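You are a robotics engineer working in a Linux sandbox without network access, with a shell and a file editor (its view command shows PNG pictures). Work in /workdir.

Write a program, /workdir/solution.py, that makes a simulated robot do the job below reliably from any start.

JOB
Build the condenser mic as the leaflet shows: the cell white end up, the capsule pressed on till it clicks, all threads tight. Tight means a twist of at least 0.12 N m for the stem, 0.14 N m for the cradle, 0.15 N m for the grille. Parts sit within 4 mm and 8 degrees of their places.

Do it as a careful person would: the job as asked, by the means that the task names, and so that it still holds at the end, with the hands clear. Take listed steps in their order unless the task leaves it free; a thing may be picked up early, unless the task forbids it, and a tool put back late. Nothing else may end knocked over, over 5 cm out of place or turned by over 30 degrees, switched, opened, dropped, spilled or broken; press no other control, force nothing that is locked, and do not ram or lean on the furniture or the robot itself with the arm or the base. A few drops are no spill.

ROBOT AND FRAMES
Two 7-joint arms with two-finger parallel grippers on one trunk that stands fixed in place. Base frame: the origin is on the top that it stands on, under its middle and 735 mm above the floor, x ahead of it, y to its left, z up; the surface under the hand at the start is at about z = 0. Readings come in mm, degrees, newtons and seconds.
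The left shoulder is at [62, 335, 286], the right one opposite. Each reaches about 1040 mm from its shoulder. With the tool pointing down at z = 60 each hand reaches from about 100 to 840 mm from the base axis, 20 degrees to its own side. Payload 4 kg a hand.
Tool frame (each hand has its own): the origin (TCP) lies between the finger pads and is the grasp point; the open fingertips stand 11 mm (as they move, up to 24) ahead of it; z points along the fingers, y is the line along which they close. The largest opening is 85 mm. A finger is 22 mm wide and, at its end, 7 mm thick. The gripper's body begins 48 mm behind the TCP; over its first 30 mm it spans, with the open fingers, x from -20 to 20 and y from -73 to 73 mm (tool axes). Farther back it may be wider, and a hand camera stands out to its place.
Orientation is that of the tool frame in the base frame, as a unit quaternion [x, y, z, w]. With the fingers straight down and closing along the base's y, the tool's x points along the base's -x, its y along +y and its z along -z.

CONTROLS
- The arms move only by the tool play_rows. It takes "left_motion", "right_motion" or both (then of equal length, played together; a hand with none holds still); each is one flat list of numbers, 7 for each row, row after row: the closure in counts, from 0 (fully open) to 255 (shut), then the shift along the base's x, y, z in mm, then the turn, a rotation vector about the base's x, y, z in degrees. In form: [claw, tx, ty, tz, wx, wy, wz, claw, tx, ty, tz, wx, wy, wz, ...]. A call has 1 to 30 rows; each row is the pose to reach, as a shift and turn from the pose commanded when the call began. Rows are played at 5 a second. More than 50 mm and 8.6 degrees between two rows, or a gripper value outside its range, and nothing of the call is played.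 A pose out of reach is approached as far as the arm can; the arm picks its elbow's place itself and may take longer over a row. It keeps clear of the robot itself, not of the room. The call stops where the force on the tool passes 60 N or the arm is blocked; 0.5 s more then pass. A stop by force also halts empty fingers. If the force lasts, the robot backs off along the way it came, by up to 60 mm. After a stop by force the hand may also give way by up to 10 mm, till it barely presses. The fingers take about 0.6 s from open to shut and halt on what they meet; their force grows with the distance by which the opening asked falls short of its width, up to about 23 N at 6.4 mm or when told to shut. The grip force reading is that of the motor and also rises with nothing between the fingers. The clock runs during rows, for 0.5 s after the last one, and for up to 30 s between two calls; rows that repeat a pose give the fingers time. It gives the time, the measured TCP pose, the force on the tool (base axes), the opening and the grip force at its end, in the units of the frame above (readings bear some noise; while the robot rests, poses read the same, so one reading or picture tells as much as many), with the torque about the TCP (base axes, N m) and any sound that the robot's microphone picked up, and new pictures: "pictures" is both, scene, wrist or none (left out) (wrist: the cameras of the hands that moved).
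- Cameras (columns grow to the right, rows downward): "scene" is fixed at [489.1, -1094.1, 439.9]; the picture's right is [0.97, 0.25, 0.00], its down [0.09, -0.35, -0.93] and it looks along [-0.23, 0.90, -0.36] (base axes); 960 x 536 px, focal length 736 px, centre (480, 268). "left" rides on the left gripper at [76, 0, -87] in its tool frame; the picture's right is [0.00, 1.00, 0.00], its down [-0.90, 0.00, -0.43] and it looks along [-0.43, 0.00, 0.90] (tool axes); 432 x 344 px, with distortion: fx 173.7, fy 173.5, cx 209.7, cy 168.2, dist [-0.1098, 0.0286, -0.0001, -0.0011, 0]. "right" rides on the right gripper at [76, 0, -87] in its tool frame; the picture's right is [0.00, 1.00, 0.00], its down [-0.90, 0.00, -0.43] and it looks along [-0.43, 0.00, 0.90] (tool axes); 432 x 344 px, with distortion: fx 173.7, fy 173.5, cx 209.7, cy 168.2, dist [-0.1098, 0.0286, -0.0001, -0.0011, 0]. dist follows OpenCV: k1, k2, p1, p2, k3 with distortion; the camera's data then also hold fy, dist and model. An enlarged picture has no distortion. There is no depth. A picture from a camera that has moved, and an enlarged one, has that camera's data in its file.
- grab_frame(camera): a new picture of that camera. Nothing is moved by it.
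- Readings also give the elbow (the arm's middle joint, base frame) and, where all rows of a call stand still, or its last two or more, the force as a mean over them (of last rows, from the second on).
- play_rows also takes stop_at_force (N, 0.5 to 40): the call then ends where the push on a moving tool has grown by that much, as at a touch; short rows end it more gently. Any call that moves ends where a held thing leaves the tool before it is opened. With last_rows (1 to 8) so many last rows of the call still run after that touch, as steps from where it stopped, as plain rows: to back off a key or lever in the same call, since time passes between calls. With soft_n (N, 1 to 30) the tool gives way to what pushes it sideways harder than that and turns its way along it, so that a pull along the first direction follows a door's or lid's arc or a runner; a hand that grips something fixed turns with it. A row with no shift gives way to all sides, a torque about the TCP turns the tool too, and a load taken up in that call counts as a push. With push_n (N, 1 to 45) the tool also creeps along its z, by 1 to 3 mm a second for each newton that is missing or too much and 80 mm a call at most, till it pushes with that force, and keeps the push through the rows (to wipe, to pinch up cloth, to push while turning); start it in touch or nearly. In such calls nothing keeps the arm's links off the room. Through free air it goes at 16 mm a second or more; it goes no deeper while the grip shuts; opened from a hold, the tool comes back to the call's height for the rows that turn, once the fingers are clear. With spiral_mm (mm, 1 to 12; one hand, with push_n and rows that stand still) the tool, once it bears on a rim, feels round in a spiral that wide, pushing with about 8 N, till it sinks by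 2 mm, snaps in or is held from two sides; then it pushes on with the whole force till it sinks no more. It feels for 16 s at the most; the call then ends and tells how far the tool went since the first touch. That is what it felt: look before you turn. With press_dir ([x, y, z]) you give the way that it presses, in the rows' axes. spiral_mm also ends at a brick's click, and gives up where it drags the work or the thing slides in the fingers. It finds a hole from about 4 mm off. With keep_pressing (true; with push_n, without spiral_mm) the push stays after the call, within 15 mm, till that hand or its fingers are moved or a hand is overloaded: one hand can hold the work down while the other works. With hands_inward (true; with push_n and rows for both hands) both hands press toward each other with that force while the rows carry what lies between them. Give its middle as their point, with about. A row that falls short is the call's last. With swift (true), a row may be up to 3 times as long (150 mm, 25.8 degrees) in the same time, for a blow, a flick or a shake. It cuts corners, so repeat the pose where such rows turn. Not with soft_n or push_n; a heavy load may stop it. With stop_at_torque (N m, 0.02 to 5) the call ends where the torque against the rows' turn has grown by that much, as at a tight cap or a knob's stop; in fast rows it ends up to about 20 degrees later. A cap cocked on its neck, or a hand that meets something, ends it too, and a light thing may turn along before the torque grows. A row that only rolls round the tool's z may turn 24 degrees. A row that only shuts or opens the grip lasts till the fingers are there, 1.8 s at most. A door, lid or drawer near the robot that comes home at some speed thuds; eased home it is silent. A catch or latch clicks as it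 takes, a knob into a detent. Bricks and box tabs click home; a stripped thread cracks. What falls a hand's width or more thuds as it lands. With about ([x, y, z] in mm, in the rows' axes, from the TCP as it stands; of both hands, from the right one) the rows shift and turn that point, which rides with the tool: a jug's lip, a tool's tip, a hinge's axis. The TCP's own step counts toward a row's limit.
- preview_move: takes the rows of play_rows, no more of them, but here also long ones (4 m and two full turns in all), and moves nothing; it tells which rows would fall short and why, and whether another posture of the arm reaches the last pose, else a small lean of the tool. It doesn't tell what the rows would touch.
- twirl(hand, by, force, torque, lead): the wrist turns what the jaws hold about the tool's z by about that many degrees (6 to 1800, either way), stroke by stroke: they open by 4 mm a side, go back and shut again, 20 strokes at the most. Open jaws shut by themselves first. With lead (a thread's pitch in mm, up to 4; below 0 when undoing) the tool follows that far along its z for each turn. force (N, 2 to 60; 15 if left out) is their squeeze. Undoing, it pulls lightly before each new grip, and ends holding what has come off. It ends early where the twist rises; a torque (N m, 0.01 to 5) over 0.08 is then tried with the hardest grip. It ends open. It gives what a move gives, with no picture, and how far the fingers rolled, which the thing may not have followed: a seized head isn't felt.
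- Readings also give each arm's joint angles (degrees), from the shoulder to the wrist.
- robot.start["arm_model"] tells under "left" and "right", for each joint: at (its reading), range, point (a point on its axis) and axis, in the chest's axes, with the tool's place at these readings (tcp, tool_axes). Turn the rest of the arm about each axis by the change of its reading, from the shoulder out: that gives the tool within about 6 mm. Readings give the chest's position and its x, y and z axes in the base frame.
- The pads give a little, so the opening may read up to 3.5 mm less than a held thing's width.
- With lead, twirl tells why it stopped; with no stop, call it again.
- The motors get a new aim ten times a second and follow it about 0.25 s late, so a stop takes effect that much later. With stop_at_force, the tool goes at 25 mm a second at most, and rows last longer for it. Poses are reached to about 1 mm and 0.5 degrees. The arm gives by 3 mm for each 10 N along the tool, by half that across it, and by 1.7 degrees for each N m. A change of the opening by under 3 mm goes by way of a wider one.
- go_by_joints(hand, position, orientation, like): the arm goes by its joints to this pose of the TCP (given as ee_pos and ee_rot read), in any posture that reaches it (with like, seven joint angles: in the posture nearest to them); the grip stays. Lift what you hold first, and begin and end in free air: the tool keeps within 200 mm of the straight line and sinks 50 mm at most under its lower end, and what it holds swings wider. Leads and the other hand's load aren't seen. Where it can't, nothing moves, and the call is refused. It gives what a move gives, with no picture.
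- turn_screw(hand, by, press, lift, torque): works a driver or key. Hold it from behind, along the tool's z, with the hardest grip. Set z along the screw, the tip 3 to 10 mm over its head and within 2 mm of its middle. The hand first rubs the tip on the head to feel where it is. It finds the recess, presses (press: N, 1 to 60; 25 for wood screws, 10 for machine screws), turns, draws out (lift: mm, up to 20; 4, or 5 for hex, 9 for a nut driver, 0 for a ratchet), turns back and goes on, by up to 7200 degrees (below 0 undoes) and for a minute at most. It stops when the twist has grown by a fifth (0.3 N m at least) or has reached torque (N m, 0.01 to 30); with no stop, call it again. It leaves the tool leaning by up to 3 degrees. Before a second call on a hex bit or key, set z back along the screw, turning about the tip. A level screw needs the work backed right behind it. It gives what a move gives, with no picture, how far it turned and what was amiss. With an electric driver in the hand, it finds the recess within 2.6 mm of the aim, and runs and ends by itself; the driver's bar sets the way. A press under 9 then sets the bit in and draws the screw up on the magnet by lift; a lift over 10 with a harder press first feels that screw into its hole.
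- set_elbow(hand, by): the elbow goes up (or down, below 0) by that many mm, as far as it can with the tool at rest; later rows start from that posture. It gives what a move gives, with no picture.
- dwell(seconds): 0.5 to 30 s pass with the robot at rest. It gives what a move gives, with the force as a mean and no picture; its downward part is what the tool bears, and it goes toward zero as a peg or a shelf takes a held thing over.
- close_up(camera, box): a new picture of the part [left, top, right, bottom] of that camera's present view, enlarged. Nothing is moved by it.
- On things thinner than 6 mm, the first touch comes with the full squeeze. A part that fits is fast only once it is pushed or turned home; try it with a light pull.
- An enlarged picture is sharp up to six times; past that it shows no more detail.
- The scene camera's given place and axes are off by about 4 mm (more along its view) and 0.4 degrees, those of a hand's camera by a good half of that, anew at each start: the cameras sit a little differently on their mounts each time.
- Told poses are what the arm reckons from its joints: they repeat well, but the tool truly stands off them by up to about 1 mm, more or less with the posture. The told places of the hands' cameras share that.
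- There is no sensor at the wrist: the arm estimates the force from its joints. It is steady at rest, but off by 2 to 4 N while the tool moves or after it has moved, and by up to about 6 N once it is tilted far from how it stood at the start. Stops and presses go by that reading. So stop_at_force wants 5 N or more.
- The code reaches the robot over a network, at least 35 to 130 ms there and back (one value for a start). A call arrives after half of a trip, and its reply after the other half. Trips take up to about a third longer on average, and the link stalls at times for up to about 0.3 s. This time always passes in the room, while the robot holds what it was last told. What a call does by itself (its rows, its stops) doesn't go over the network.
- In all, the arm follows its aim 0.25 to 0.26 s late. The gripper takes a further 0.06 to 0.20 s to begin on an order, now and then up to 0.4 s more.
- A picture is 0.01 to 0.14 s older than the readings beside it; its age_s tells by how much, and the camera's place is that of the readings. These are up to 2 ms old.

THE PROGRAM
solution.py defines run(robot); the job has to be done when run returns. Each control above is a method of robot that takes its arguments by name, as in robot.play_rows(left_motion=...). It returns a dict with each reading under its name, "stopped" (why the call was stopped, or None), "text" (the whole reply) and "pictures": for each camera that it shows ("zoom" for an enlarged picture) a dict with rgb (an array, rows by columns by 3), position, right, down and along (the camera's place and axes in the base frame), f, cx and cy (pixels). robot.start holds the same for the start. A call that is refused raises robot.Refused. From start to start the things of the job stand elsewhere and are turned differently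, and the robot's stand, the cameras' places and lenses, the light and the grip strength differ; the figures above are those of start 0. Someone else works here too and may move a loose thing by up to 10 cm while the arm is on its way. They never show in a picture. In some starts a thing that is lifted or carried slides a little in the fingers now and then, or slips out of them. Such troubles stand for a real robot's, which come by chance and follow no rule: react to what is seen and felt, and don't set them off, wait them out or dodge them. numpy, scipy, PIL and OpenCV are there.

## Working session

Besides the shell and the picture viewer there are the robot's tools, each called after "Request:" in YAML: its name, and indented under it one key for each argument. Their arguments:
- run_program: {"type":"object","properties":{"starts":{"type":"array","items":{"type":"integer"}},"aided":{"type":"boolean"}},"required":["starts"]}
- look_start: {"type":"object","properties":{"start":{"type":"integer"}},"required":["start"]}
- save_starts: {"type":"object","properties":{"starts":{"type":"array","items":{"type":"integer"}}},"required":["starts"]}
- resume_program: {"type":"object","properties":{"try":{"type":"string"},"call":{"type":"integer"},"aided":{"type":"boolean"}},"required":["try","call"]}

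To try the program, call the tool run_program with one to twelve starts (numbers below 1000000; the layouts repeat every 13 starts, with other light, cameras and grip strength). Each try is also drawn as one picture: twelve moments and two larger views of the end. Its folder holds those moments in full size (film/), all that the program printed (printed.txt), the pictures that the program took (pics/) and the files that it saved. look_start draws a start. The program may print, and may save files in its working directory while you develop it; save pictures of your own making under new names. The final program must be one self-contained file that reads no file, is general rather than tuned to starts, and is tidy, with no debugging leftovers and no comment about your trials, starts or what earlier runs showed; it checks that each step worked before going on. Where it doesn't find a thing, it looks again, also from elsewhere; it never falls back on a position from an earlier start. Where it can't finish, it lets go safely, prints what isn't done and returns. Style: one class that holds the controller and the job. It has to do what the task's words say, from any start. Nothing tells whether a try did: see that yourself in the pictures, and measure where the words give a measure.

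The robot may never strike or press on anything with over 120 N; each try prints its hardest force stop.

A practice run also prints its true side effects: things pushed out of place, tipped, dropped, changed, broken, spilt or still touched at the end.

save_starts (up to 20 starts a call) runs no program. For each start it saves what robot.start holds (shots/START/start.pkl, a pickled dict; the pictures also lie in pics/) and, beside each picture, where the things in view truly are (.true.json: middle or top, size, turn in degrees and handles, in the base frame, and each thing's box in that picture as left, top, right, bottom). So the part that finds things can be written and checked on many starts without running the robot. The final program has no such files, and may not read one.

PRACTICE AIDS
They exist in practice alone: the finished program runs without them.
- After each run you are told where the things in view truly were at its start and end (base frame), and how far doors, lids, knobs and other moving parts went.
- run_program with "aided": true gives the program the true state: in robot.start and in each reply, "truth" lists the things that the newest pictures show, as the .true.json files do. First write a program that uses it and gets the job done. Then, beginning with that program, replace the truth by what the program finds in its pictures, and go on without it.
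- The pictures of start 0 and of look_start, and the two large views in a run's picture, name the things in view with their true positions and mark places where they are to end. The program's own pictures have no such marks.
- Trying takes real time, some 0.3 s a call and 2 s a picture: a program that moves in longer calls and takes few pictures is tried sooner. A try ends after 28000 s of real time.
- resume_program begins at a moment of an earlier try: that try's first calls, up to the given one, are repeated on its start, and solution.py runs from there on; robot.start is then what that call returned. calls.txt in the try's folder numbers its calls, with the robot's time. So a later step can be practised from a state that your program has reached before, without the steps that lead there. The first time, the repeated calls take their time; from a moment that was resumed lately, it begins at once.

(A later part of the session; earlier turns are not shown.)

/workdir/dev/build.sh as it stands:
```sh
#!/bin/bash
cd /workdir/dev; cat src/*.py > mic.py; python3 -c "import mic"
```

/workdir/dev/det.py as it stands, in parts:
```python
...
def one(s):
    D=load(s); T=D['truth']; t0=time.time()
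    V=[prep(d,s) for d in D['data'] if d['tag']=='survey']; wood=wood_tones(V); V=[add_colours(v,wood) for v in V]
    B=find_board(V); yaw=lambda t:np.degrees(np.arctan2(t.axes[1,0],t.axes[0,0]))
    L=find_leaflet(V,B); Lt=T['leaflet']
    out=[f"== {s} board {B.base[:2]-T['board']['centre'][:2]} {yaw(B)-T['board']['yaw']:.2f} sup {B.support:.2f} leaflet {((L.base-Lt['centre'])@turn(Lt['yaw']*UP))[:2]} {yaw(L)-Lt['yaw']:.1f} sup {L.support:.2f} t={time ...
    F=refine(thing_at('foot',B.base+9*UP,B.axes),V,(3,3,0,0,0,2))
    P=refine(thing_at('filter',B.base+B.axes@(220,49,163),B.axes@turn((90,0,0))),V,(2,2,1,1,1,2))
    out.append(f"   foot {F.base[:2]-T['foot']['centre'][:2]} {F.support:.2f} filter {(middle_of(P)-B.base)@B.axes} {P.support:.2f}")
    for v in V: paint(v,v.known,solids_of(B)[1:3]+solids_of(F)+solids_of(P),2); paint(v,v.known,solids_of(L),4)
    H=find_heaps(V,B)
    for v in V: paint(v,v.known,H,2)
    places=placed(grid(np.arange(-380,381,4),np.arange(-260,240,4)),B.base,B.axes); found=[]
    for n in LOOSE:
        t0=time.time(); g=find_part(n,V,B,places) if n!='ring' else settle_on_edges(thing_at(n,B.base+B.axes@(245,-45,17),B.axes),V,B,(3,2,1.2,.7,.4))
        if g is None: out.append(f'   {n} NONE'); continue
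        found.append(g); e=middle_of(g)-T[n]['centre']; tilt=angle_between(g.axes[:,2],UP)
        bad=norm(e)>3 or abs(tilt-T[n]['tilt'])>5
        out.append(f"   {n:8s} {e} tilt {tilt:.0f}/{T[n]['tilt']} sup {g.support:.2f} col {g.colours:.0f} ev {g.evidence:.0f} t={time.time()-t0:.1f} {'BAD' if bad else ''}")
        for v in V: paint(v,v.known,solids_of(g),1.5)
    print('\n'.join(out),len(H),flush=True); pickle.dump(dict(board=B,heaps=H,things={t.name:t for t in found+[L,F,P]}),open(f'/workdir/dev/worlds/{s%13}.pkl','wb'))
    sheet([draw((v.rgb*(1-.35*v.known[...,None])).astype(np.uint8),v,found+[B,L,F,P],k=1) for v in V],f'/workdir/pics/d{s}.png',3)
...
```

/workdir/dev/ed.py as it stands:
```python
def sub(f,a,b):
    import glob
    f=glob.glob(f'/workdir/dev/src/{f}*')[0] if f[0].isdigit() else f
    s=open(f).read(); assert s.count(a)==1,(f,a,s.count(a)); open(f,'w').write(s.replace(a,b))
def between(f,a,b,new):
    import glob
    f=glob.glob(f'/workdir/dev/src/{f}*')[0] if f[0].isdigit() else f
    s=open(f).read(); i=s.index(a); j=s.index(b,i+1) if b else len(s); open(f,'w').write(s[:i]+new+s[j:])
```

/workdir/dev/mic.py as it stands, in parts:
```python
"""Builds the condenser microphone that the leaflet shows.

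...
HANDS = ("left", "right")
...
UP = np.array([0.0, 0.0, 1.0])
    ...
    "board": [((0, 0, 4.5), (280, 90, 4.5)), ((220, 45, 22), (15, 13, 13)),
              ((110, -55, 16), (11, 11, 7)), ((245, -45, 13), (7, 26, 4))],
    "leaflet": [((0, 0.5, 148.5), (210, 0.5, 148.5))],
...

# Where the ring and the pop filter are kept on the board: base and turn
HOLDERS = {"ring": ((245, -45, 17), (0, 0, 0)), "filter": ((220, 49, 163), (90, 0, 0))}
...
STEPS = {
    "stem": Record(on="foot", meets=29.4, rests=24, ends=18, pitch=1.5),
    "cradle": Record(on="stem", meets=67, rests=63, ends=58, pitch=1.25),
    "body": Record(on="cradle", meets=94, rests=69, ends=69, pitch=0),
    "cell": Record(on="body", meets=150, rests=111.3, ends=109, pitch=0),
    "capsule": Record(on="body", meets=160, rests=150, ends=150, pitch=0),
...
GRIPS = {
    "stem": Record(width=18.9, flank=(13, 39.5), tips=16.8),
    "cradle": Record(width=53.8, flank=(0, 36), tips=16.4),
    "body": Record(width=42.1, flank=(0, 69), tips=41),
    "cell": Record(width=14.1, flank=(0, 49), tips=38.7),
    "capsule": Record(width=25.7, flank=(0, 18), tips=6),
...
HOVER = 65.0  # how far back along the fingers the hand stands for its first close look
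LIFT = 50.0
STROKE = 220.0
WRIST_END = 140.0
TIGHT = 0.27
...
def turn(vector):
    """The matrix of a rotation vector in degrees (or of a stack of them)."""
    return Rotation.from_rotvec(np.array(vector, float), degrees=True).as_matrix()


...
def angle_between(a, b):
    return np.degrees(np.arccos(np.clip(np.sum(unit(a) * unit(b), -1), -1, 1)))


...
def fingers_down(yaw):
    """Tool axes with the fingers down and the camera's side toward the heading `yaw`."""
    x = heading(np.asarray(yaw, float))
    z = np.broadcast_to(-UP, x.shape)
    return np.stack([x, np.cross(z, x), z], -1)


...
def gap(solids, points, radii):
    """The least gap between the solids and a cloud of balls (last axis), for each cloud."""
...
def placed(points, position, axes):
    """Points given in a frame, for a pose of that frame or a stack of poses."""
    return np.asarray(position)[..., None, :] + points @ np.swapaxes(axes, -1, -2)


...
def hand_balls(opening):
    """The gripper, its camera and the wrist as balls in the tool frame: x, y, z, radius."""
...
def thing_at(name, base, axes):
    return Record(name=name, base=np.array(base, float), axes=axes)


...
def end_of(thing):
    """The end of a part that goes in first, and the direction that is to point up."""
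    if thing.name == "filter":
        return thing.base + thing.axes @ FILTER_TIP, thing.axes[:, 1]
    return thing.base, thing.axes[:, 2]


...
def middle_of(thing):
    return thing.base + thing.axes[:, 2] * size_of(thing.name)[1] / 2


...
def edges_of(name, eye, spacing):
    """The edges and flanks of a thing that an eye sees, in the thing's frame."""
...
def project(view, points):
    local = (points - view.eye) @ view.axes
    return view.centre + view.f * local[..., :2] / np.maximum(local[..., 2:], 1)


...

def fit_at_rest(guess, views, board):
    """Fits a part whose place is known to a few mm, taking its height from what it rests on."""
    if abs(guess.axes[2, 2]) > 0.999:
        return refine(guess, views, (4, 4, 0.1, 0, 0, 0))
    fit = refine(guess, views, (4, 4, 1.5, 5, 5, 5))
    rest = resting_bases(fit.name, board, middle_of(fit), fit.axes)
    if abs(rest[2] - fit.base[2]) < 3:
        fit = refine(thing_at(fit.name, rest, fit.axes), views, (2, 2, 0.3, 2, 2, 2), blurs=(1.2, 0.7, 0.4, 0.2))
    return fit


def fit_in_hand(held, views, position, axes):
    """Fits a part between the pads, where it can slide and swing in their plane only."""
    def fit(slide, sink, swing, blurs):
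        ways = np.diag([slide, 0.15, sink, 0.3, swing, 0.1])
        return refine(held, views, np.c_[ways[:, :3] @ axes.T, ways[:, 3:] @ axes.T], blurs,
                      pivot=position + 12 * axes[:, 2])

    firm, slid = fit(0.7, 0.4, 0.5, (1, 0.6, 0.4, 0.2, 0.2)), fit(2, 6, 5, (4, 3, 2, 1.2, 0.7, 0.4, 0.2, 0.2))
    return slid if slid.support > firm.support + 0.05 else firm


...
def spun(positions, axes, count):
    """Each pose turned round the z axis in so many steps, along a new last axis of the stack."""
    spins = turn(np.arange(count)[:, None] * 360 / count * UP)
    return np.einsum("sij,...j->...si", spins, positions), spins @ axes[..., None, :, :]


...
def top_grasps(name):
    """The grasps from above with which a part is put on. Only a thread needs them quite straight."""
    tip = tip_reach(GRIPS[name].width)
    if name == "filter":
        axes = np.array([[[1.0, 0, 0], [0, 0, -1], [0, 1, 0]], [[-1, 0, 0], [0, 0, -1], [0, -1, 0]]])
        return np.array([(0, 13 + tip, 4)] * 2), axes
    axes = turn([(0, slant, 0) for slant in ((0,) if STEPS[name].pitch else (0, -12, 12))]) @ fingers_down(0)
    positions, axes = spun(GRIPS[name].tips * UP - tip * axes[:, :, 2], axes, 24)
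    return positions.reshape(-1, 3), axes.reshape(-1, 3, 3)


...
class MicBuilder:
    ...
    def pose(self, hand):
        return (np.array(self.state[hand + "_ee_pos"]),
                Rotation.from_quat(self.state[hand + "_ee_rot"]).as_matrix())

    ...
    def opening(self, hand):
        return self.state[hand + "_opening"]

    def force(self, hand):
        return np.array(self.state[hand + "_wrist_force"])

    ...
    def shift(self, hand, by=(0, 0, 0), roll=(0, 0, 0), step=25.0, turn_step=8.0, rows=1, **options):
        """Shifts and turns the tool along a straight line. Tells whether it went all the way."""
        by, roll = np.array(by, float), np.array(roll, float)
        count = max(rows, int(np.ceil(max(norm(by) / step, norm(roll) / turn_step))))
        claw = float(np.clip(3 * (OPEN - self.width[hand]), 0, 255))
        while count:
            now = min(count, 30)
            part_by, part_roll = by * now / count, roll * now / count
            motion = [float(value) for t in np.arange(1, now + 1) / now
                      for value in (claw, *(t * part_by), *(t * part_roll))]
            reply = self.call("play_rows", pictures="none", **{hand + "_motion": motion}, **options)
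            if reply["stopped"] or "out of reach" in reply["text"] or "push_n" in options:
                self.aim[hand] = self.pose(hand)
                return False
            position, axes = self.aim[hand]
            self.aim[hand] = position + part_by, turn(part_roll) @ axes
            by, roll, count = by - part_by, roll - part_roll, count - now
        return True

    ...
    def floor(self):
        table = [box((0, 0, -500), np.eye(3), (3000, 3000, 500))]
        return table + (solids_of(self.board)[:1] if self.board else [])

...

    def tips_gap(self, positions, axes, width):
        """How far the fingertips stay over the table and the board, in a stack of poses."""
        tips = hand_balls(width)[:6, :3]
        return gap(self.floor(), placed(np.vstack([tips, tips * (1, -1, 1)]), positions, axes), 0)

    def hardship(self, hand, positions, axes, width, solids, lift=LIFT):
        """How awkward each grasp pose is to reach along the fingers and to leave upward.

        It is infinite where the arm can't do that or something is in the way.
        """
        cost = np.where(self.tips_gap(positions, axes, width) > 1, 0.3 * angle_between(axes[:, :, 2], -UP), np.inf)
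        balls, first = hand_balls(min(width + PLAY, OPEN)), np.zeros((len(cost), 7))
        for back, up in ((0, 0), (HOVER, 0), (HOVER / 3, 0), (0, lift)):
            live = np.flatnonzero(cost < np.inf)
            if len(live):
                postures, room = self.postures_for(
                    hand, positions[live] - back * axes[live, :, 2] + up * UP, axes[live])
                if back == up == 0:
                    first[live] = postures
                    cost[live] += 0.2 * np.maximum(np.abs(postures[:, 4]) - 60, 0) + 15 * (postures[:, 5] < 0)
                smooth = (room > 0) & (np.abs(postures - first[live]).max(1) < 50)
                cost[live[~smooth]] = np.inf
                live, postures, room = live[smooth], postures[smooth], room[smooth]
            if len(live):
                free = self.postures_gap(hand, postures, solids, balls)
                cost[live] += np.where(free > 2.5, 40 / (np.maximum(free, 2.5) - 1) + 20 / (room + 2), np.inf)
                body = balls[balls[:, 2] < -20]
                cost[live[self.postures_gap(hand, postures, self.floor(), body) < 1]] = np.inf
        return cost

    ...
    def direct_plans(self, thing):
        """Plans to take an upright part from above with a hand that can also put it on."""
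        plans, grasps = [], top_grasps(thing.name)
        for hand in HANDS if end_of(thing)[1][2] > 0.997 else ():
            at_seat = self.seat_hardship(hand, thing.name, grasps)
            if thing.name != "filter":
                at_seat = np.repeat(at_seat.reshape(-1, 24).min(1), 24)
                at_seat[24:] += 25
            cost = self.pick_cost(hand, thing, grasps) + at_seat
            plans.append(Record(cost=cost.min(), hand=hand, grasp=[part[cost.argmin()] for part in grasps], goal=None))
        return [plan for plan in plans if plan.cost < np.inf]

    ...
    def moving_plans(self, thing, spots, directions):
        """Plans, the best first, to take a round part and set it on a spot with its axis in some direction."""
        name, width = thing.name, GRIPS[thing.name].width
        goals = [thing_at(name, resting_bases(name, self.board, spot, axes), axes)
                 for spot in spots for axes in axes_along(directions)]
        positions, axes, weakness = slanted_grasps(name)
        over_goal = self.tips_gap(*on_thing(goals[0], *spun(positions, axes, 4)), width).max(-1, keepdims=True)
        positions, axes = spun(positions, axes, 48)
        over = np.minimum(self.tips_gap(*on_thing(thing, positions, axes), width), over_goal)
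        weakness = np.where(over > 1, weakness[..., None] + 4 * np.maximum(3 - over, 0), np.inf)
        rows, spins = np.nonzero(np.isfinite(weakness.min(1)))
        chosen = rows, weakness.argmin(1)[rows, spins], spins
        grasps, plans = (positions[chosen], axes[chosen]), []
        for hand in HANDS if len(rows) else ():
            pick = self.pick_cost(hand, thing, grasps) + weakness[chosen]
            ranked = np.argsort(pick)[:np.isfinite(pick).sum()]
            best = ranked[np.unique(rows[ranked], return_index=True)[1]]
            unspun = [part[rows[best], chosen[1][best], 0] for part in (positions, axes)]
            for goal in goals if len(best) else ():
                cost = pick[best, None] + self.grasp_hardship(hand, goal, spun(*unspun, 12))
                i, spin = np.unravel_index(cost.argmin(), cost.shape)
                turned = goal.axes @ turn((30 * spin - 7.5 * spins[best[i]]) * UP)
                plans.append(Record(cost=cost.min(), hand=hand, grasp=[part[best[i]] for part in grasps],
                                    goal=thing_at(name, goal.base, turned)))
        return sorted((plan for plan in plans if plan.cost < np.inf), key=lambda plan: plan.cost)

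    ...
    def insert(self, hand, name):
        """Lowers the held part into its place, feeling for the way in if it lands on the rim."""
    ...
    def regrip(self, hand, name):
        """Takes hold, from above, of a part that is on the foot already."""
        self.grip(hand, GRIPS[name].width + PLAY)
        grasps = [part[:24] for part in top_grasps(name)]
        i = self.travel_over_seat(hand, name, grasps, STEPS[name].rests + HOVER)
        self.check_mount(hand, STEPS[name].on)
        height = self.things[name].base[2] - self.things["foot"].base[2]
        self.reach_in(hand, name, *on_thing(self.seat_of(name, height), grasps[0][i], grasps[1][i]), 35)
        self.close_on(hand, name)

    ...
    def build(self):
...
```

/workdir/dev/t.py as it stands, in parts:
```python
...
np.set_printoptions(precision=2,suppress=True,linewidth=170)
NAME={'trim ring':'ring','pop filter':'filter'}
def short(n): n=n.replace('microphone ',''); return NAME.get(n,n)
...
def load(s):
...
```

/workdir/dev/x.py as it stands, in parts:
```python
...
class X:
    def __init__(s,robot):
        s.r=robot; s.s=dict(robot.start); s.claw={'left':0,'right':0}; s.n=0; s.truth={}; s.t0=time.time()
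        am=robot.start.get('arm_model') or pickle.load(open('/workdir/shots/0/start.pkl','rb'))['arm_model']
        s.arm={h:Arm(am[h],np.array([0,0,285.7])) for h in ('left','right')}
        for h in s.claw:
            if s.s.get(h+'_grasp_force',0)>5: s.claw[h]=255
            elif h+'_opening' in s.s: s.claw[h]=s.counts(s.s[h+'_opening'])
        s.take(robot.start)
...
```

View /workdir/pics/bar.png

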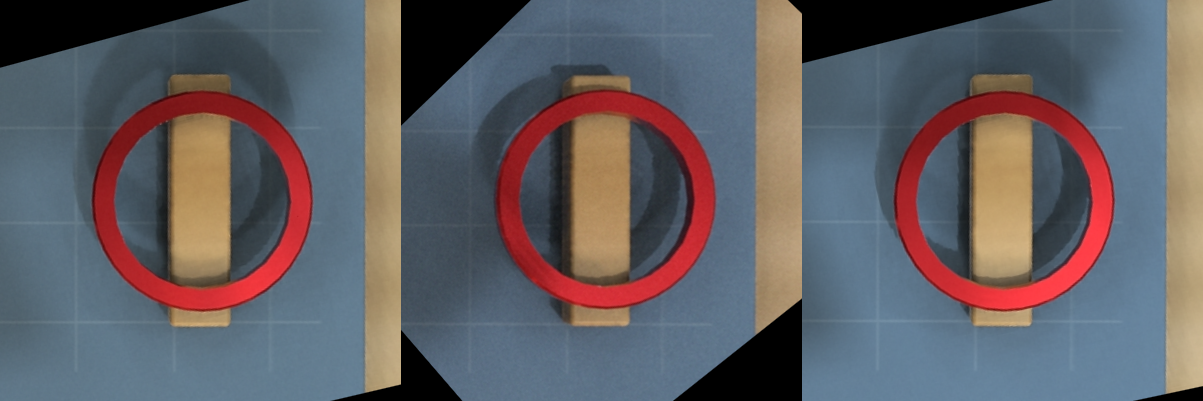

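```bash
cd /workdir/dev; export OMP_NUM_THREADS=1 OPENBLAS_NUM_THREADS=1; python3 - <<'E'
from ed import *
sub('20','(7, 26, 4))','(6, 25, 4))')
sub('20','LIFT = 50.0\n','LIFT = 50.0\nSPINS = 48  # grasps are tried from so many sides\n')
between('48','    axes = turn([(0, slant, 0) for slant in ((0,)','    return positions.reshape','''    slants = np.array((0,) if STEPS[name].pitch else (0, -10, 10, -14, 14))[:, None]
    axes = turn(slants * (0, 1, 0)) @ fingers_down(0)
    positions = GRIPS[name].tips * UP - tip * axes[:, :, 2] - slants / 4 * axes[:, :, 0]
    positions, axes = spun(positions, axes, SPINS)
''')
sub('70','''                at_seat = np.repeat(at_seat.reshape(-1, 24).min(1), 24)
                at_seat[24:] += 25
''','''                at_seat = np.repeat(at_seat.reshape(-1, SPINS).min(1), SPINS)
                at_seat[SPINS:] += 25
''')
sub('70','spun(positions, axes, 48)','spun(positions, axes, SPINS)')
sub('70','7.5 * spins[best[i]]','360 / SPINS * spins[best[i]]')
sub('80','''        grasps = [part[:24] for part in top_grasps(name)]
''','''        grasps = [part[:SPINS] for part in top_grasps(name)]
''')
sub('50','''    def tips_gap(self, positions, axes, width):
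        """How far the fingertips stay over the table and the board, in a stack of poses."""
        tips = hand_balls(width)[:6, :3]
        return gap(self.floor(), placed(np.vstack([tips, tips * (1, -1, 1)]), positions, axes), 0)
''','''    def tips_gap(self, positions, axes, width, solids=None):
        """How far the fingertips stay from solids, or else from the ground, in a stack of poses."""
        tips = hand_balls(width)[:6, :3]
        return gap(solids or self.floor(), placed(np.vstack([tips, tips * (1, -1, 1)]), positions, axes), 0)
''')
sub('50','''        cost = np.where(self.tips_gap(positions, axes, width) > 1, 0.3 * angle_between(axes[:, :, 2], -UP), np.inf)
''','''        shut = self.tips_gap(positions, axes, width, solids + self.floor())
        cost = np.where(shut > 1, 0.3 * angle_between(axes[:, :, 2], -UP) + 10 / np.maximum(shut, 1), np.inf)
''')
E
./build.sh; timeout 570 python3 fake.py 6 | uniq | sed 's/array//g; s/np.float64//g'
cat > /workdir/dev/dbgrun.py <<'E'
"""development harness: logs to a file, saves fits as pictures"""
import sys,time,pickle,traceback,os; sys.path.insert(0,'/workdir/dev')
import importlib.util, shutil
shutil.copy(os.environ.get('MIC','/workdir/dev/mic.py'),'mic_used.py')
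spec=importlib.util.spec_from_file_location('mic','mic_used.py'); mic=importlib.util.module_from_spec(spec); sys.modules['mic']=mic; spec.loader.exec_module(mic)
from mic import *
np.set_printoptions(precision=2,suppress=True,linewidth=400,legacy='1.25')
NAME={'trim ring':'ring','pop filter':'filter'}
def short(n): n=n.replace('microphone ',''); return NAME.get(n,n)
class Dev(MicBuilder):
    def __init__(s,robot):
        s.f=open('log.txt','w'); s.t0=time.time(); s.n=0; s.T={}; s.k=0; s.fits=[]; s.shots=[]; super().__init__(robot); os.makedirs('fit',exist_ok=True)
        orig=mic.refine
        def refine(thing,views,slack,*a,**k):
            g=orig(thing,views,slack,*a,**k); g.views=views; g.guess=thing; return g
        mic.refine=refine
        for name in ('fit_in_hand','fit_at_rest'):
            def wrap(f=getattr(mic,name),name=name):
                def g(*a,**k):
                    r=f(*a,**k); s.show(name,r,a[0]); return r
                return g
            setattr(mic,name,wrap())
        ov=mic.view_of
        def view_of(p,*a):
            v=ov(p,*a); v.rgb=p['rgb']; v.call=s.n; return v
        mic.view_of=view_of
    def show(s,tag,g,guess):
        ims=[]
        for v in g.views[:3]:
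            im=(v.rgb*(1-.3*v.blind[...,None])).astype(np.uint8)
            p,_=edges_of(g.name,(v.eye-g.base)@g.axes,2.0)
            for u in project(v,placed(p,g.base,g.axes)):
                if np.all(np.abs(u)<5000): cv2.circle(im,tuple(np.round(u*16).astype(int)),12,(255,0,255),-1,cv2.LINE_AA,4)
            cv2.putText(im,f'{s.n} {tag} {g.name} {g.support:.2f}',(4,16),0,.5,(255,255,0)); ims.append(im)
        cv2.imwrite(f'fit/{s.n:04d}_{tag}_{g.name}.jpg',np.hstack(ims)[...,::-1])
        d=end_of(g)[0]-end_of(guess)[0]; t=s.T.get(g.name); e=''
        if t and t['call']>=s.n-2: e=f"truth err {middle_of(g)-t['centre']} tilt {t['tilt']}"
        s.log(' ',tag,g.name,f'sup {g.support:.2f} d',d,f'rot {angle_between(end_of(g)[1],end_of(guess)[1]):.1f} tilt {angle_between(end_of(g)[1],UP):.1f}',e)
    def call(s,c,**k):
        s.n+=1; r=super().call(c,**k)
        for t in r.get('truth',[]): s.T[short(t['name'])]=dict(t,call=s.n)
        extra=[l for l in r['text'].splitlines() if l.startswith('heard') or 'out of reach' in l]
        if extra or r['stopped']: s.log('  !',c,r['stopped'],extra,{h:s.force(h).round(1).tolist() for h in HANDS if h+'_motion' in k})
        return r
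    def snap(s,h,*a,**k):
        v=super().snap(h,*a,**k)
        s.shots.append(dict(call=s.n,hand=h,tool=s.pose(h),opening=s.opening(h),eye=v.eye,axes=v.axes,f=v.f,centre=v.centre,load=s.load[h] and thing_at(s.load[h].name,s.load[h].base,s.load[h].axes),truth={k:t for k,t in s.T.items() if t['call']==s.n})); return v
    def log(s,*a): print(f"[{s.n} t={s.state['time_s']:.0f} rt={time.time()-s.t0:.0f}]",*a,file=s.f,flush=True)
    def note(s,g):
        ok=super().note(g)
        if g is None: s.log('  note None')
        elif len(g.views)>3 or not ok:
            t=s.T.get(g.name); s.log('  note',g.name,ok,f'{g.support:.2f}',((middle_of(g)-s.board.base)@s.board.axes).round(),f'tilt {angle_between(end_of(g)[1],UP):.0f}',t and middle_of(g)-t['centre'])
        return ok
    def plan_for(s,n):
        p=super().plan_for(n); T=s.things[n]
        s.log(f"PLAN {n} {p.hand} cost {p.cost:.0f} tilt {angle_between((T.axes@p.grasp[1])[:,2],-UP):.0f} slant {angle_between(p.grasp[1][:,2],-UP):.0f}",'' if not p.goal else (((p.goal.base-s.board.base)@s.board.axes).round(),p.goal.axes[:,2].round(1))); return p
    def check_mount(s,h,n,*a,**k):
        old=s.things[n]; old=thing_at(n,old.base,old.axes); r=super().check_mount(h,n,*a,**k); s.show('mount',s.things[n],old); return r
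    def close_on(s,h,n):
        f=s.force(h)
        try: super().close_on(h,n)
        finally: s.log('  closed',h,n,s.opening(h),s.state[h+'_grasp_force'],'dF',s.force(h)-f) if n not in s.put_on or n=='body' else 0
def run(robot,cls=Dev):
    m=cls(robot)
    try: m.build()
    except Exception: m.log(traceback.format_exc()); print(traceback.format_exc()[-300:])
    finally:
        m.log('END',m.put_on); pickle.dump(m.shots,open('shots.pkl','wb')); print('put on',len(m.put_on),'t',m.state['time_s'])
E
cat > /workdir/solution.py <<'E'
import sys
sys.path.insert(0, '/workdir/dev')
from dbgrun import run
E
```

```text
== 6 rrr
  stem    left  cost 37 tilt 0 slant 0  t=0.2
  cradle  left  cost 10 tilt 0 slant 0  t=0.2
  body    left  cost 15 tilt 0 slant 0  t=0.5
  cell    right cost 81 tilt 30 slant 30 ('-> ', ([-160.,    5.,    9.]), ([0., 0., 1.])) t=4.5
  cell    right cost 13 tilt 0 slant 0  t=0.7
  capsule right cost 117 tilt 41 slant 53 ('-> ', ([-160.,    5.,    9.]), ([0., 0., 1.])) t=4.0
  capsule right cost 17 tilt 0 slant 0  t=0.7
   SETBACK no hand can take the ring where it is
  done 5 moves 37 63s
```

Request:
run_program:
  starts: [9,7,10,1]
  aided: true

```text
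start 9: the program ran to its end; ended at 366 s after 361 calls; force stops 0; side effects: mic stem is still touched; picture: runs/019_start9/film.png
truly, at the start (base frame, mm): microphone body middle [315.0, -105.0, 50.0], turned 55.0 degrees; microphone cell middle [465.0, -572.0, 25.0], turned 124.0 degrees; trim ring middle [477.0, -435.0, 19.0], turned -135.0 degrees; pop filter middle [523.0, -353.0, 104.0], turned -45.0 degrees; stem middle [441.0, -314.0, 34.0], turned 24.0 degrees; cradle middle [143.0, -61.0, 27.0], turned 29.0 degrees; capsule middle [240.0, -128.0, 19.0], turned 162.0 degrees; grille middle [236.0, -317.0, 25.0], turned -139.0 degrees; microphone leaflet middle [520.0, -97.0, 133.0], turned -46.0 degrees; microphone foot middle [336.0, -230.0, 29.0], turned -45.0 degrees; microphone board middle [336.0, -230.0, 18.0], turned -45.0 degrees
truly, at the end (base frame, mm): microphone body middle [315.0, -105.0, 50.0], turned 55.0 degrees; microphone cell middle [465.0, -572.0, 25.0], turned 124.0 degrees; trim ring middle [477.0, -435.0, 19.0], turned -135.0 degrees; pop filter middle [523.0, -354.0, 104.0], turned -45.0 degrees; stem middle [336.0, -229.0, 52.0], turned 34.0 degrees; cradle middle [144.0, -60.0, 27.0], turned 28.0 degrees; capsule middle [240.0, -128.0, 19.0], turned 162.0 degrees; grille middle [236.0, -317.0, 25.0], turned -139.0 degrees; microphone foot middle [336.0, -229.0, 29.0], turned -50.0 degrees; microphone board middle [336.0, -230.0, 18.0], turned -45.0 degrees; microphone leaflet middle [520.0, -97.0, 133.0], turned -46.0 degrees
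put on 1 t 366.2

start 7: the program did not end by itself; ended at 18715 s after 22750 calls; force stops 0; side effects: mic stem is still touched; picture: runs/019_start7/film.png
truly, at the start (base frame, mm): microphone body middle [268.0, 221.0, 50.0], turned -105.0 degrees; microphone cell middle [227.0, -78.0, 34.0], turned 117.0 degrees; trim ring middle [180.0, -195.0, 19.0], turned 180.0 degrees; pop filter middle [270.0, -170.0, 104.0], turned -90.0 degrees; stem middle [191.0, 230.0, 34.0], turned 136.0 degrees; cradle middle [90.0, 208.0, 18.0], turned 49.0 degrees; capsule middle [143.0, -55.0, 19.0], turned -13.0 degrees; grille middle [83.0, -45.0, 25.0], turned -7.0 degrees; microphone leaflet middle [475.0, 45.0, 133.0], turned -86.0 degrees; teal band t-shirt middle [405.0, 472.0, 36.0], its own corners (two of the hem, then the upper outer ends) [[326.0, 472.0, 2.0], [398.0, 483.0, 2.0], [452.0, 379.0, 1.0], [350.0, 555.0, 1.0]], the middle of its top edge [487.0, 459.0, 5.0], 19% lying open; microphone foot middle [225.0, 50.0, 29.0], turned -90.0 degrees; microphone board middle [225.0, 50.0, 18.0], turned -90.0 degrees; orange band t-shirt middle [395.0, -372.0, 36.0], its own corners (two of the hem, then the upper outer ends) [[474.0, -373.0, 2.0], [402.0, -383.0, 2.0], [348.0, -280.0, 1.0], [450.0, -455.0, 1.0]], the middle of its top edge [313.0, -359.0, 5.0], 19% lying open
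truly, at the end (base frame, mm): microphone body middle [268.0, 221.0, 50.0], turned -105.0 degrees; microphone cell middle [227.0, -78.0, 34.0], turned 117.0 degrees; pop filter middle [270.0, -170.0, 104.0], turned -90.0 degrees; stem middle [225.0, 50.0, 52.0], turned 154.0 degrees; cradle middle [90.0, 208.0, 18.0], turned 49.0 degrees; capsule middle [143.0, -55.0, 19.0], turned -13.0 degrees; grille middle [83.0, -45.0, 25.0], turned -7.0 degrees; microphone foot middle [225.0, 50.0, 29.0], turned -90.0 degrees; microphone board middle [225.0, 50.0, 18.0], turned -90.0 degrees; microphone leaflet middle [475.0, 45.0, 133.0], turned -86.0 degrees

start 10: the program ran to its end; ended at 356 s after 280 calls; force stops 0; side effects: none; picture: runs/019_start10/film.png
truly, at the start (base frame, mm): microphone body middle [153.0, -87.0, 50.0], turned 173.0 degrees; microphone cell middle [441.0, -351.0, 34.0], turned 13.0 degrees; trim ring middle [477.0, -435.0, 19.0], turned -135.0 degrees; pop filter middle [523.0, -353.0, 104.0], turned -45.0 degrees; stem middle [445.0, -271.0, 34.0], turned 51.0 degrees; cradle middle [255.0, -377.0, 18.0], turned -17.0 degrees; capsule middle [190.0, -264.0, 10.0], turned -62.0 degrees; grille middle [385.0, -392.0, 34.0], turned -176.0 degrees; microphone leaflet middle [504.0, -53.0, 133.0], turned -37.0 degrees; microphone foot middle [336.0, -230.0, 29.0], turned -45.0 degrees; microphone board middle [336.0, -230.0, 18.0], turned -45.0 degrees; orange band t-shirt middle [754.0, -407.0, 36.0], its own corners (two of the hem, then the upper outer ends) [[811.0, -352.0, 2.0], [767.0, -410.0, 2.0], [656.0, -376.0, 1.0], [852.0, -428.0, 1.0]], the middle of its top edge [687.0, -457.0, 5.0], 19% lying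 open
truly, at the end (base frame, mm): microphone body middle [154.0, -87.0, 50.0], turned 173.0 degrees; microphone cell middle [441.0, -352.0, 34.0], turned 13.0 degrees; trim ring middle [478.0, -435.0, 19.0], turned -135.0 degrees; pop filter middle [524.0, -354.0, 104.0], turned -45.0 degrees; stem middle [336.0, -230.0, 52.0], turned 93.0 degrees; cradle middle [336.0, -230.0, 85.0], turned 143.0 degrees; capsule middle [190.0, -264.0, 10.0], turned -62.0 degrees; grille middle [385.0, -392.0, 34.0], turned -176.0 degrees; microphone foot middle [336.0, -230.0, 29.0], turned -47.0 degrees; microphone board middle [336.0, -230.0, 18.0], turned -45.0 degrees; microphone leaflet middle [504.0, -53.0, 133.0], turned -37.0 degrees
put on 2 t 356.2

start 1: the program ran to its end; ended at 438 s after 372 calls; force stops 0; side effects: none; picture: runs/019_start1/film.png
truly, at the start (base frame, mm): microphone body middle [242.0, -366.0, 41.0], turned 107.0 degrees; microphone cell middle [407.0, -322.0, 34.0], turned -31.0 degrees; trim ring middle [477.0, -435.0, 19.0], turned -135.0 degrees; pop filter middle [523.0, -354.0, 104.0], turned -45.0 degrees; stem middle [198.0, -198.0, 34.0], turned 145.0 degrees; cradle middle [146.0, -56.0, 27.0], turned -63.0 degrees; capsule middle [166.0, -253.0, 10.0], turned -159.0 degrees; grille middle [284.0, -432.0, 25.0], turned 61.0 degrees; microphone leaflet middle [513.0, -35.0, 133.0], turned -32.0 degrees; microphone foot middle [336.0, -230.0, 29.0], turned -45.0 degrees; microphone board middle [336.0, -230.0, 18.0], turned -45.0 degrees; orange band t-shirt middle [754.0, -408.0, 36.0], its own corners (two of the hem, then the upper outer ends) [[811.0, -352.0, 2.0], [767.0, -410.0, 2.0], [656.0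, -376.0, 1.0], [852.0, -428.0, 1.0]], the middle of its top edge [687.0, -457.0, 5.0], 19% lying open
truly, at the end (base frame, mm): microphone body middle [242.0, -366.0, 41.0], turned 107.0 degrees; microphone cell middle [407.0, -321.0, 34.0], turned -31.0 degrees; trim ring middle [477.0, -435.0, 19.0], turned -135.0 degrees; pop filter middle [523.0, -353.0, 104.0], turned -45.0 degrees; stem middle [337.0, -228.0, 52.0], turned -8.0 degrees; cradle middle [337.0, -228.0, 85.0], turned -2.0 degrees; capsule middle [166.0, -253.0, 10.0], turned -159.0 degrees; grille middle [284.0, -432.0, 25.0], turned 61.0 degrees; microphone foot middle [337.0, -228.0, 29.0], turned -47.0 degrees; microphone board middle [336.0, -229.0, 18.0], turned -45.0 degrees; microphone leaflet middle [513.0, -35.0, 133.0], turned -32.0 degrees
put on 2 t 438.2
```

```bash
cd /workdir/runs; head -60 019_start7/log.txt | cut -c1-260; echo; cut -c1-420 019_start9/log.txt | head -60
```

```text
[36 t=26 rt=57]   note foot True 0.47 [-0.  0. 24.] tilt 0 [ 1.36  0.79 -5.3 ]
[36 t=26 rt=60]   note filter True 0.60 [220.  45. 163.] tilt 0 [ 0.61  0.19 58.99]
[36 t=26 rt=60]   note ring True 0.64 [245. -45.  20.] tilt 0 [0.73 0.5  0.94]
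[36 t=26 rt=66]   note cradle True 0.68 [-158. -135.   19.] tilt 0 [1.03 0.2  1.25]
[36 t=26 rt=90]   note body True 0.72 [-171.   43.   51.] tilt 0 [1.28 0.19 1.29]
[36 t=26 rt=110]   note grille True 0.51 [  95. -142.   25.] tilt 0 [ 1.29  0.62 -0.36]
[36 t=26 rt=129]   note cell True 0.76 [128.   2.  35.] tilt 0 [0.69 0.23 1.26]
[36 t=26 rt=140]   note stem True 0.53 [-180.  -34.   35.] tilt 0 [1.25 0.09 1.12]
[36 t=26 rt=141] PLAN stem right cost 36 tilt 0 slant 0 
[45 t=75 rt=186]   fit_at_rest stem sup 0.62 d [-2.48 -0.55 -0.01] rot 0.0 tilt 0.0 truth err [-1.23 -0.46  1.1 ] tilt 0
[50 t=79 rt=190]   fit_at_rest stem sup 0.63 d [-0.1  -0.23 -0.01] rot 0.0 tilt 0.0 truth err [-1.33 -0.69  1.1 ] tilt 0
[54 t=85 rt=198]   closed right stem 18.7 42.2 dF [1.1 0.  1.1]
[58 t=90 rt=206]   fit_in_hand stem sup 0.54 d [-0.24  0.01 -0.18] rot 0.1 tilt 0.2 truth err [-0.97 -0.6   1.71] tilt 0
[60 t=90 rt=208]   mount foot sup 0.49 d [-2.23 -1.31  0.11] rot 0.0 tilt 0.0 truth err [-0.87 -0.51 -5.19] tilt 0
[65 t=94 rt=213]   fit_in_hand stem sup 0.59 d [ 0.08 -0.01 -0.09] rot 0.0 tilt 0.2 truth err [-1.1   0.28  2.02] tilt 0
[70 t=100 rt=222]   ! play_rows stopped in row 8 (right hand): the force on the tool changed by as much as was asked; the commanded pose now lies on the row's line, as far along as the tool got [] {'right': [1.0, 2.5, 1.1]}
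[70 t=100 rt=222] inserted stem 25.70716168766971 24
[71 t=104 rt=231] stroke stem 220.0 [107.2  48.4  64.8 112.7 -54.   56.6 -63.2] [-25.9, -23.0, 561.0] [ 1.7  1.9 -1.1] -0.15 [224.6  49.3  74.4]
[76 t=112 rt=246] stroke stem 162.1 [ 87.4  35.3  30.  112.  -26.8  39.6 -77.8] [78.0, -85.1, 628.0] [ 1.8  0.9 -1.4] -0.28 [224.6  49.6  74.4]
[81 t=122 rt=259] stroke stem 186.8 [ 91.3  36.7  36.2 112.2 -32.2  41.4 -71.5] [61.0, -75.0, 621.1] [ 1.2  1.6 -0.9] -0.2 [224.6  49.4  73.4]
[86 t=131 rt=273] stroke stem 195.9 [106.6  47.9  63.6 112.9 -53.9  55.6 -65.9] [-22.0, -25.1, 564.0] [ 0.6  0.6 -1.7] -0.12 [223.8  49.7  72.4]
[91 t=140 rt=287] stroke stem 163.1 [ 87.5  35.6  30.2 112.2 -27.3  39.2 -78.2] [77.0, -82.9, 625.9] [ 1.4  0.  -1.2] -0.14 [224.5  49.3  71.7]
[96 t=149 rt=304] stroke stem 188.9 [ 91.   37.   35.7 112.3 -32.4  40.9 -74.3] [61.9, -73.8, 620.0] [ 2.1  0.6 -1.2] -0.08 [224.6  49.3  70.2]
[101 t=158 rt=321] stroke stem 197.0 [103.1  44.4  56.3 112.9 -49.2  50.5 -71.1] [0.1, -38.0, 583.0] [ 2.2  0.9 -0.5] -0.06 [224.1  49.6  69.8]
[102 t=160 rt=325] stroke stem 68.9 [ 106.8   48.4   63.7  113.   -54.3   55.5 -135.1] [-23.1, -21.9, 561.0] [-0.1  1.6 -0.3] -0.01 [223.8  49.6  69.5]
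[103 t=161 rt=327] stroke stem 4.900000000000006 [ 107.2   49.    64.6  113.   -55.    56.3 -139.5] [-26.0, -20.1, 557.1] [ 0.3  1.9 -0.2] -0.05 [223.8  49.6  69.5]
[104 t=162 rt=328] stroke stem 0.5 [ 107.2   49.1   64.7  113.   -55.1   56.4 -139.9] [-26.8, -20.0, 557.0] [0.  1.7 0.1] -0.03 [223.8  49.6  69.5]
[105 t=163 rt=331] stroke stem 0.09999999999999432 [ 107.2   49.1   64.7  113.   -55.1   56.3 -139.9] [-26.8, -20.0, 557.0] [-0.1  1.6 -0.1] -0.04 [223.8  49.6  69.5]
[106 t=164 rt=332] stroke stem 0.09999999999999432 [ 107.2   49.1   64.7  113.   -55.1   56.3 -139.9] [-26.8, -20.0, 557.0] [-0.1  1.6 -0.1] -0.04 [223.8  49.6  69.5]
[107 t=164 rt=333] stroke stem 0.09999999999999432 [ 107.3   49.1   64.8  113.   -55.1   56.4 -140.4] [-26.8, -20.0, 557.0] [-0.2  2.   0.2] -0.01 [223.8  49.6  69.5]
[108 t=165 rt=335] stroke stem -0.4000000000000057 [ 107.2   49.1   64.7  113.   -55.1   56.3 -139.9] [-26.0, -19.9, 557.0] [-0.2  2.6  0.2] -0.03 [223.8  49.6  69.5]
[109 t=166 rt=336] stroke stem 0.09999999999999432 [ 107.2   49.1   64.7  113.   -55.1   56.3 -139.9] [-26.0, -19.9, 557.0] [-0.2  2.5  0.1] -0.03 [223.8  49.6  69.5]
[110 t=167 rt=338] stroke stem 0.09999999999999432 [ 107.2   49.1   64.7  113.   -55.1   56.3 -139.9] [-26.0, -19.9, 557.0] [-0.2  2.6  0.2] -0.03 [223.8  49.6  69.5]
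[111 t=168 rt=339] stroke stem 0.09999999999999432 [ 107.2   49.1   64.8  113.   -55.1   56.4 -140.4] [-27.1, -20.0, 557.0] [0.  2.2 0.1] 0.03 [223.8  49.6  69.5]
[112 t=168 rt=341] stroke stem -0.4000000000000057 [ 107.2   49.    64.7  113.   -55.    56.3 -139.9] [-26.0, -19.9, 556.8] [-0.2  2.2  0.5] 0.0 [223.8  49.6  69.5]
[113 t=169 rt=342] stroke stem 0.09999999999999432 [ 107.2   49.    64.7  113.   -55.    56.3 -139.9] [-26.0, -19.9, 556.8] [-0.1  2.2  0.5] 0.0 [223.8  49.6  69.5]
[114 t=170 rt=344] stroke stem 0.09999999999999432 [ 107.2   49.    64.7  113.   -55.    56.3 -139.9] [-26.0, -19.9, 556.8] [-0.2  2.2  0.5] 0.0 [223.8  49.6  69.5]
[115 t=171 rt=345] stroke stem 0.09999999999999432 [ 107.2   49.    64.7  113.   -55.    56.3 -139.9] [-26.0, -19.9, 556.8] [-0.3  2.2  0.6] 0.0 [223.8  49.6  69.5]
[116 t=172 rt=348] stroke stem 0.09999999999999432 [ 107.2   49.1   64.7  113.   -55.1   56.4 -140.4] [-26.8, -20.1, 557.1] [0.1 1.9 0.5] 0.03 [223.8  49.6  69.5]
[117 t=173 rt=349] stroke stem -0.4000000000000057 [ 107.2   49.    64.6  113.   -55.    56.3 -139.9] [-26.1, -19.9, 557.0] [0.1 2.2 0.7] -0.01 [223.8  49.6  69.5]
[118 t=173 rt=350] stroke stem 0.09999999999999432 [ 107.2   49.    64.6  113.   -55.    56.3 -139.9] [-26.1, -19.9, 557.0] [0.1 2.1 0.6] -0.01 [223.8  49.6  69.5]
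[119 t=174 rt=352] stroke stem 0.09999999999999432 [ 107.2   49.    64.6  113.   -55.    56.3 -139.9] [-26.1, -19.9, 557.0] [0.1 2.2 0.6] 0.0 [223.8  49.6  69.5]
[120 t=175 rt=353] stroke stem 0.09999999999999432 [ 107.2   49.    64.6  113.   -55.    56.3 -139.9] [-26.1, -19.9, 557.0] [0.1 2.2 0.7] 0.01 [223.8  49.6  69.5]
[121 t=176 rt=354] stroke stem 0.09999999999999432 [ 107.2   49.1   64.7  113.   -55.1   56.4 -140.4] [-27.1, -19.9, 556.8] [0.3 2.1 0.5] 0.01 [223.8  49.6  69.5]
[122 t=177 rt=355] stroke stem -0.4000000000000057 [ 107.2   49.    64.6  113.   -55.    56.3 -139.9] [-25.9, -19.9, 557.1] [0.2 2.3 0.3] -0.03 [223.8  49.6  69.5]
[123 t=178 rt=356] stroke stem 0.09999999999999432 [ 107.2   49.    64.6  113.   -55.    56.3 -139.9] [-25.9, -19.9, 557.1] [0.2 2.2 0.4] -0.02 [223.8  49.6  69.5]
[124 t=178 rt=357] stroke stem 0.09999999999999432 [ 107.2   49.    64.6  113.   -55.    56.3 -139.9] [-25.9, -19.9, 557.1] [0.3 2.3 0.3] -0.01 [223.8  49.6  69.5]
[125 t=179 rt=358] stroke stem 0.09999999999999432 [ 107.2   49.    64.6  113.   -55.    56.3 -139.9] [-25.9, -19.9, 557.1] [0.3 2.3 0.3] -0.01 [223.8  49.6  69.5]
[126 t=180 rt=359] stroke stem 0.09999999999999432 [ 107.2   49.1   64.7  113.   -55.1   56.4 -140.3] [-25.9, -19.9, 557.1] [0.6 2.3 0.6] 0.04 [223.8  49.6  69.5]
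[127 t=181 rt=361] stroke stem -0.30000000000001137 [ 107.1   49.    64.6  113.   -55.    56.3 -139.9] [-25.9, -19.9, 557.9] [0.5 2.4 0.8] 0.01 [223.8  49.6  69.5]
[128 t=182 rt=362] stroke stem 0.09999999999999432 [ 107.1   49.    64.6  113.   -55.    56.3 -139.9] [-25.9, -19.9, 557.9] [0.4 2.5 0.8] 0.02 [223.8  49.6  69.5]
[129 t=182 rt=363] stroke stem 0.09999999999999432 [ 107.1   49.    64.6  113.   -55.    56.3 -139.9] [-25.9, -19.9, 557.9] [0.5 2.4 0.6] 0.03 [223.8  49.6  69.5]
[130 t=183 rt=364] stroke stem 0.09999999999999432 [ 107.2   49.1   64.7  113.   -55.1   56.3 -140.3] [-26.0, -20.0, 557.0] [0.4 2.6 1.1] 0.07 [223.8  49.6  69.5]
[131 t=184 rt=365] stroke stem -0.30000000000001137 [ 107.1   49.    64.6  113.   -55.    56.2 -139.9] [-25.9, -20.0, 558.0] [0.3 2.6 1.2] 0.05 [223.8  49.6  69.5]
[132 t=185 rt=366] stroke stem 0.09999999999999432 [ 107.1   49.    64.6  113.   -55.    56.2 -139.9] [-25.9, -20.0, 558.0] [0.3 2.5 1.2] 0.05 [223.8  49.6  69.5]
[133 t=186 rt=367] stroke stem 0.09999999999999432 [ 107.1   49.    64.6  113.   -55.    56.2 -139.9] [-25.9, -20.0, 558.0] [0.2 2.4 1.1] 0.04 [223.8  49.6  69.5]
[134 t=186 rt=369] stroke stem 0.09999999999999432 [ 107.2   49.    64.7  113.   -55.1   56.3 -140.3] [-25.9, -20.0, 557.1] [0.8 2.4 1.1] 0.05 [223.8  49.6  69.5]
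[135 t=187 rt=370] stroke stem -0.30000000000001137 [ 107.1   49.    64.5  113.   -55.    56.2 -139.9] [-26.0, -20.0, 558.1] [0.7 2.4 1. ] 0.01 [223.8  49.6  69.5]
[136 t=188 rt=371] stroke stem 0.09999999999999432 [ 107.1   49.    64.5  113.   -55.    56.2 -139.9] [-26.0, -20.0, 558.1] [0.8 2.4 1.2] 0.01 [223.8  49.6  69.5]
[137 t=189 rt=372] stroke stem 0.09999999999999432 [ 107.1   49.    64.5  113.   -55.    56.2 -139.9] [-26.0, -20.0, 558.1] [0.7 2.4 1.2] 0.02 [223.8  49.6  69.5]

[36 t=30 rt=61]   note foot True 0.48 [-0.  0. 24.] tilt 0 [ 0.75  0.58 -5.3 ]
[36 t=30 rt=64]   note filter True 0.58 [218.  45. 163.] tilt 0 [-0.11  0.83 59.19]
[36 t=30 rt=64]   note ring True 0.69 [245. -45.  20.] tilt 0 [ 1.49 -0.12  1.25]
[36 t=30 rt=72]   note cradle True 0.68 [-256.  -17.   28.] tilt 0 [0.42 0.44 0.82]
[36 t=30 rt=91]   note body True 0.63 [-103.   73.   51.] tilt 0 [0.4  0.06 0.6 ]
[36 t=30 rt=107]   note grille True 0.49 [  -9. -133.   25.] tilt 0 [ 0.41 -0.15 -0.34]
[36 t=30 rt=122]   note cell True 0.66 [ 334. -152.   26.] tilt 0 [ 0.85 -0.91  1.15]
[36 t=30 rt=129]   note capsule True 0.58 [-140.    4.   20.] tilt 0 [0.24 0.2  1.35]
[36 t=30 rt=137]   note stem True 0.59 [134.  15.  35.] tilt 0 [1.15 0.24 0.68]
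[36 t=30 rt=137] PLAN stem right cost 36 tilt 0 slant 0 
[39 t=69 rt=166]   fit_at_rest stem sup 0.63 d [-1.05  0.35 -0.01] rot 0.0 tilt 0.0 truth err [0.1  0.59 0.68] tilt 0
[44 t=72 rt=170]   fit_at_rest stem sup 0.63 d [ 0.27 -0.11 -0.02] rot 0.0 tilt 0.0 truth err [0.37 0.48 0.66] tilt 0
[51 t=80 rt=180]   closed right stem 18.8 40.7 dF [ 0.8 -1.1  0.7]
[55 t=84 rt=187]   fit_in_hand stem sup 0.62 d [ 0.18 -0.11  0.06] rot 0.2 tilt 0.5 truth err [0.39 0.33 1.11] tilt 0
[57 t=84 rt=190]   mount foot sup 0.48 d [-0.7   0.13  0.06] rot 0.0 tilt 0.0 truth err [ 0.05  0.71 -5.24] tilt 0
[62 t=88 rt=196]   fit_in_hand stem sup 0.62 d [ 0.07  0.02 -0.01] rot 0.1 tilt 0.4 truth err [0.   0.68 1.5 ] tilt 0
[67 t=95 rt=206]   ! play_rows stopped in row 8 (right hand): the force on the tool changed by as much as was asked; the commanded pose now lies on the row's line, as far along as the tool got [] {'right': [-0.4, 1.1, 1.7]}
[67 t=95 rt=206] inserted stem 24.937849520677055 24
[68 t=99 rt=215] stroke stem 220.0 [ 71.1  44.2  76.3 134.2 -58.8  51.5 -46.8] [166.1, -52.1, 583.0] [-4.2 -2.8 -0.4] -0.01 [ 335.9 -229.2   75.1]
[73 t=106 rt=228] stroke stem 153.7 [ 38.8  24.5  24.3 133.4 -22.4  26.  -85.7] [201.1, -224.0, 667.9] [-4.2  0.4  0.2] -0.01 [ 336.  -229.4   74.5]
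[78 t=115 rt=243] stroke stem 177.5 [ 45.3  25.7  33.  133.9 -30.4  27.4 -59.4] [194.9, -202.1, 663.0] [-2.2 -3.7 -1.1] -0.09 [ 335.9 -229.3   73.4]
[83 t=124 rt=255] stroke stem 190.6 [ 46.3  26.3  34.2 133.7 -31.3  27.8 -79.5] [196.0, -198.0, 662.2] [-3.3 -0.5 -0.5] -0.06 [ 336.1 -229.1   72.4]
[88 t=133 rt=270] stroke stem 185.2 [ 37.6  24.6  22.7 133.5 -21.6  25.3 -85.7] [204.0, -226.1, 667.1] [-3.5  0.8 -0.1] -0.04 [ 336.1 -229.2   72.5]
[93 t=142 rt=287] stroke stem 180.7 [ 31.7  24.2  15.1 133.3 -14.9  24.1 -78.3] [210.8, -242.8, 668.9] [-3.4  1.9 -0.8] -0.07 [ 336.1 -229.1   71.4]
[98 t=151 rt=304] stroke stem 186.0 [ 32.6  24.4  16.2 133.4 -15.9  24.  -74.7] [211.0, -240.0, 668.0] [-2.4  1.3 -1.8] -0.01 [ 336.3 -229.1   70.7]
[103 t=158 rt=316] stroke stem 96.29999999999995 [ 18.   24.4  -2.2 132.8   2.3  23.1  -5.6] [227.1, -280.7, 669.1] [-4.2 -0.3  0.9] -0.03 [ 336.1 -229.5   69.9]
[361 t=366 rt=715] SETBACK the stem does not get tight
[361 t=366 rt=715] END ['stem']
```

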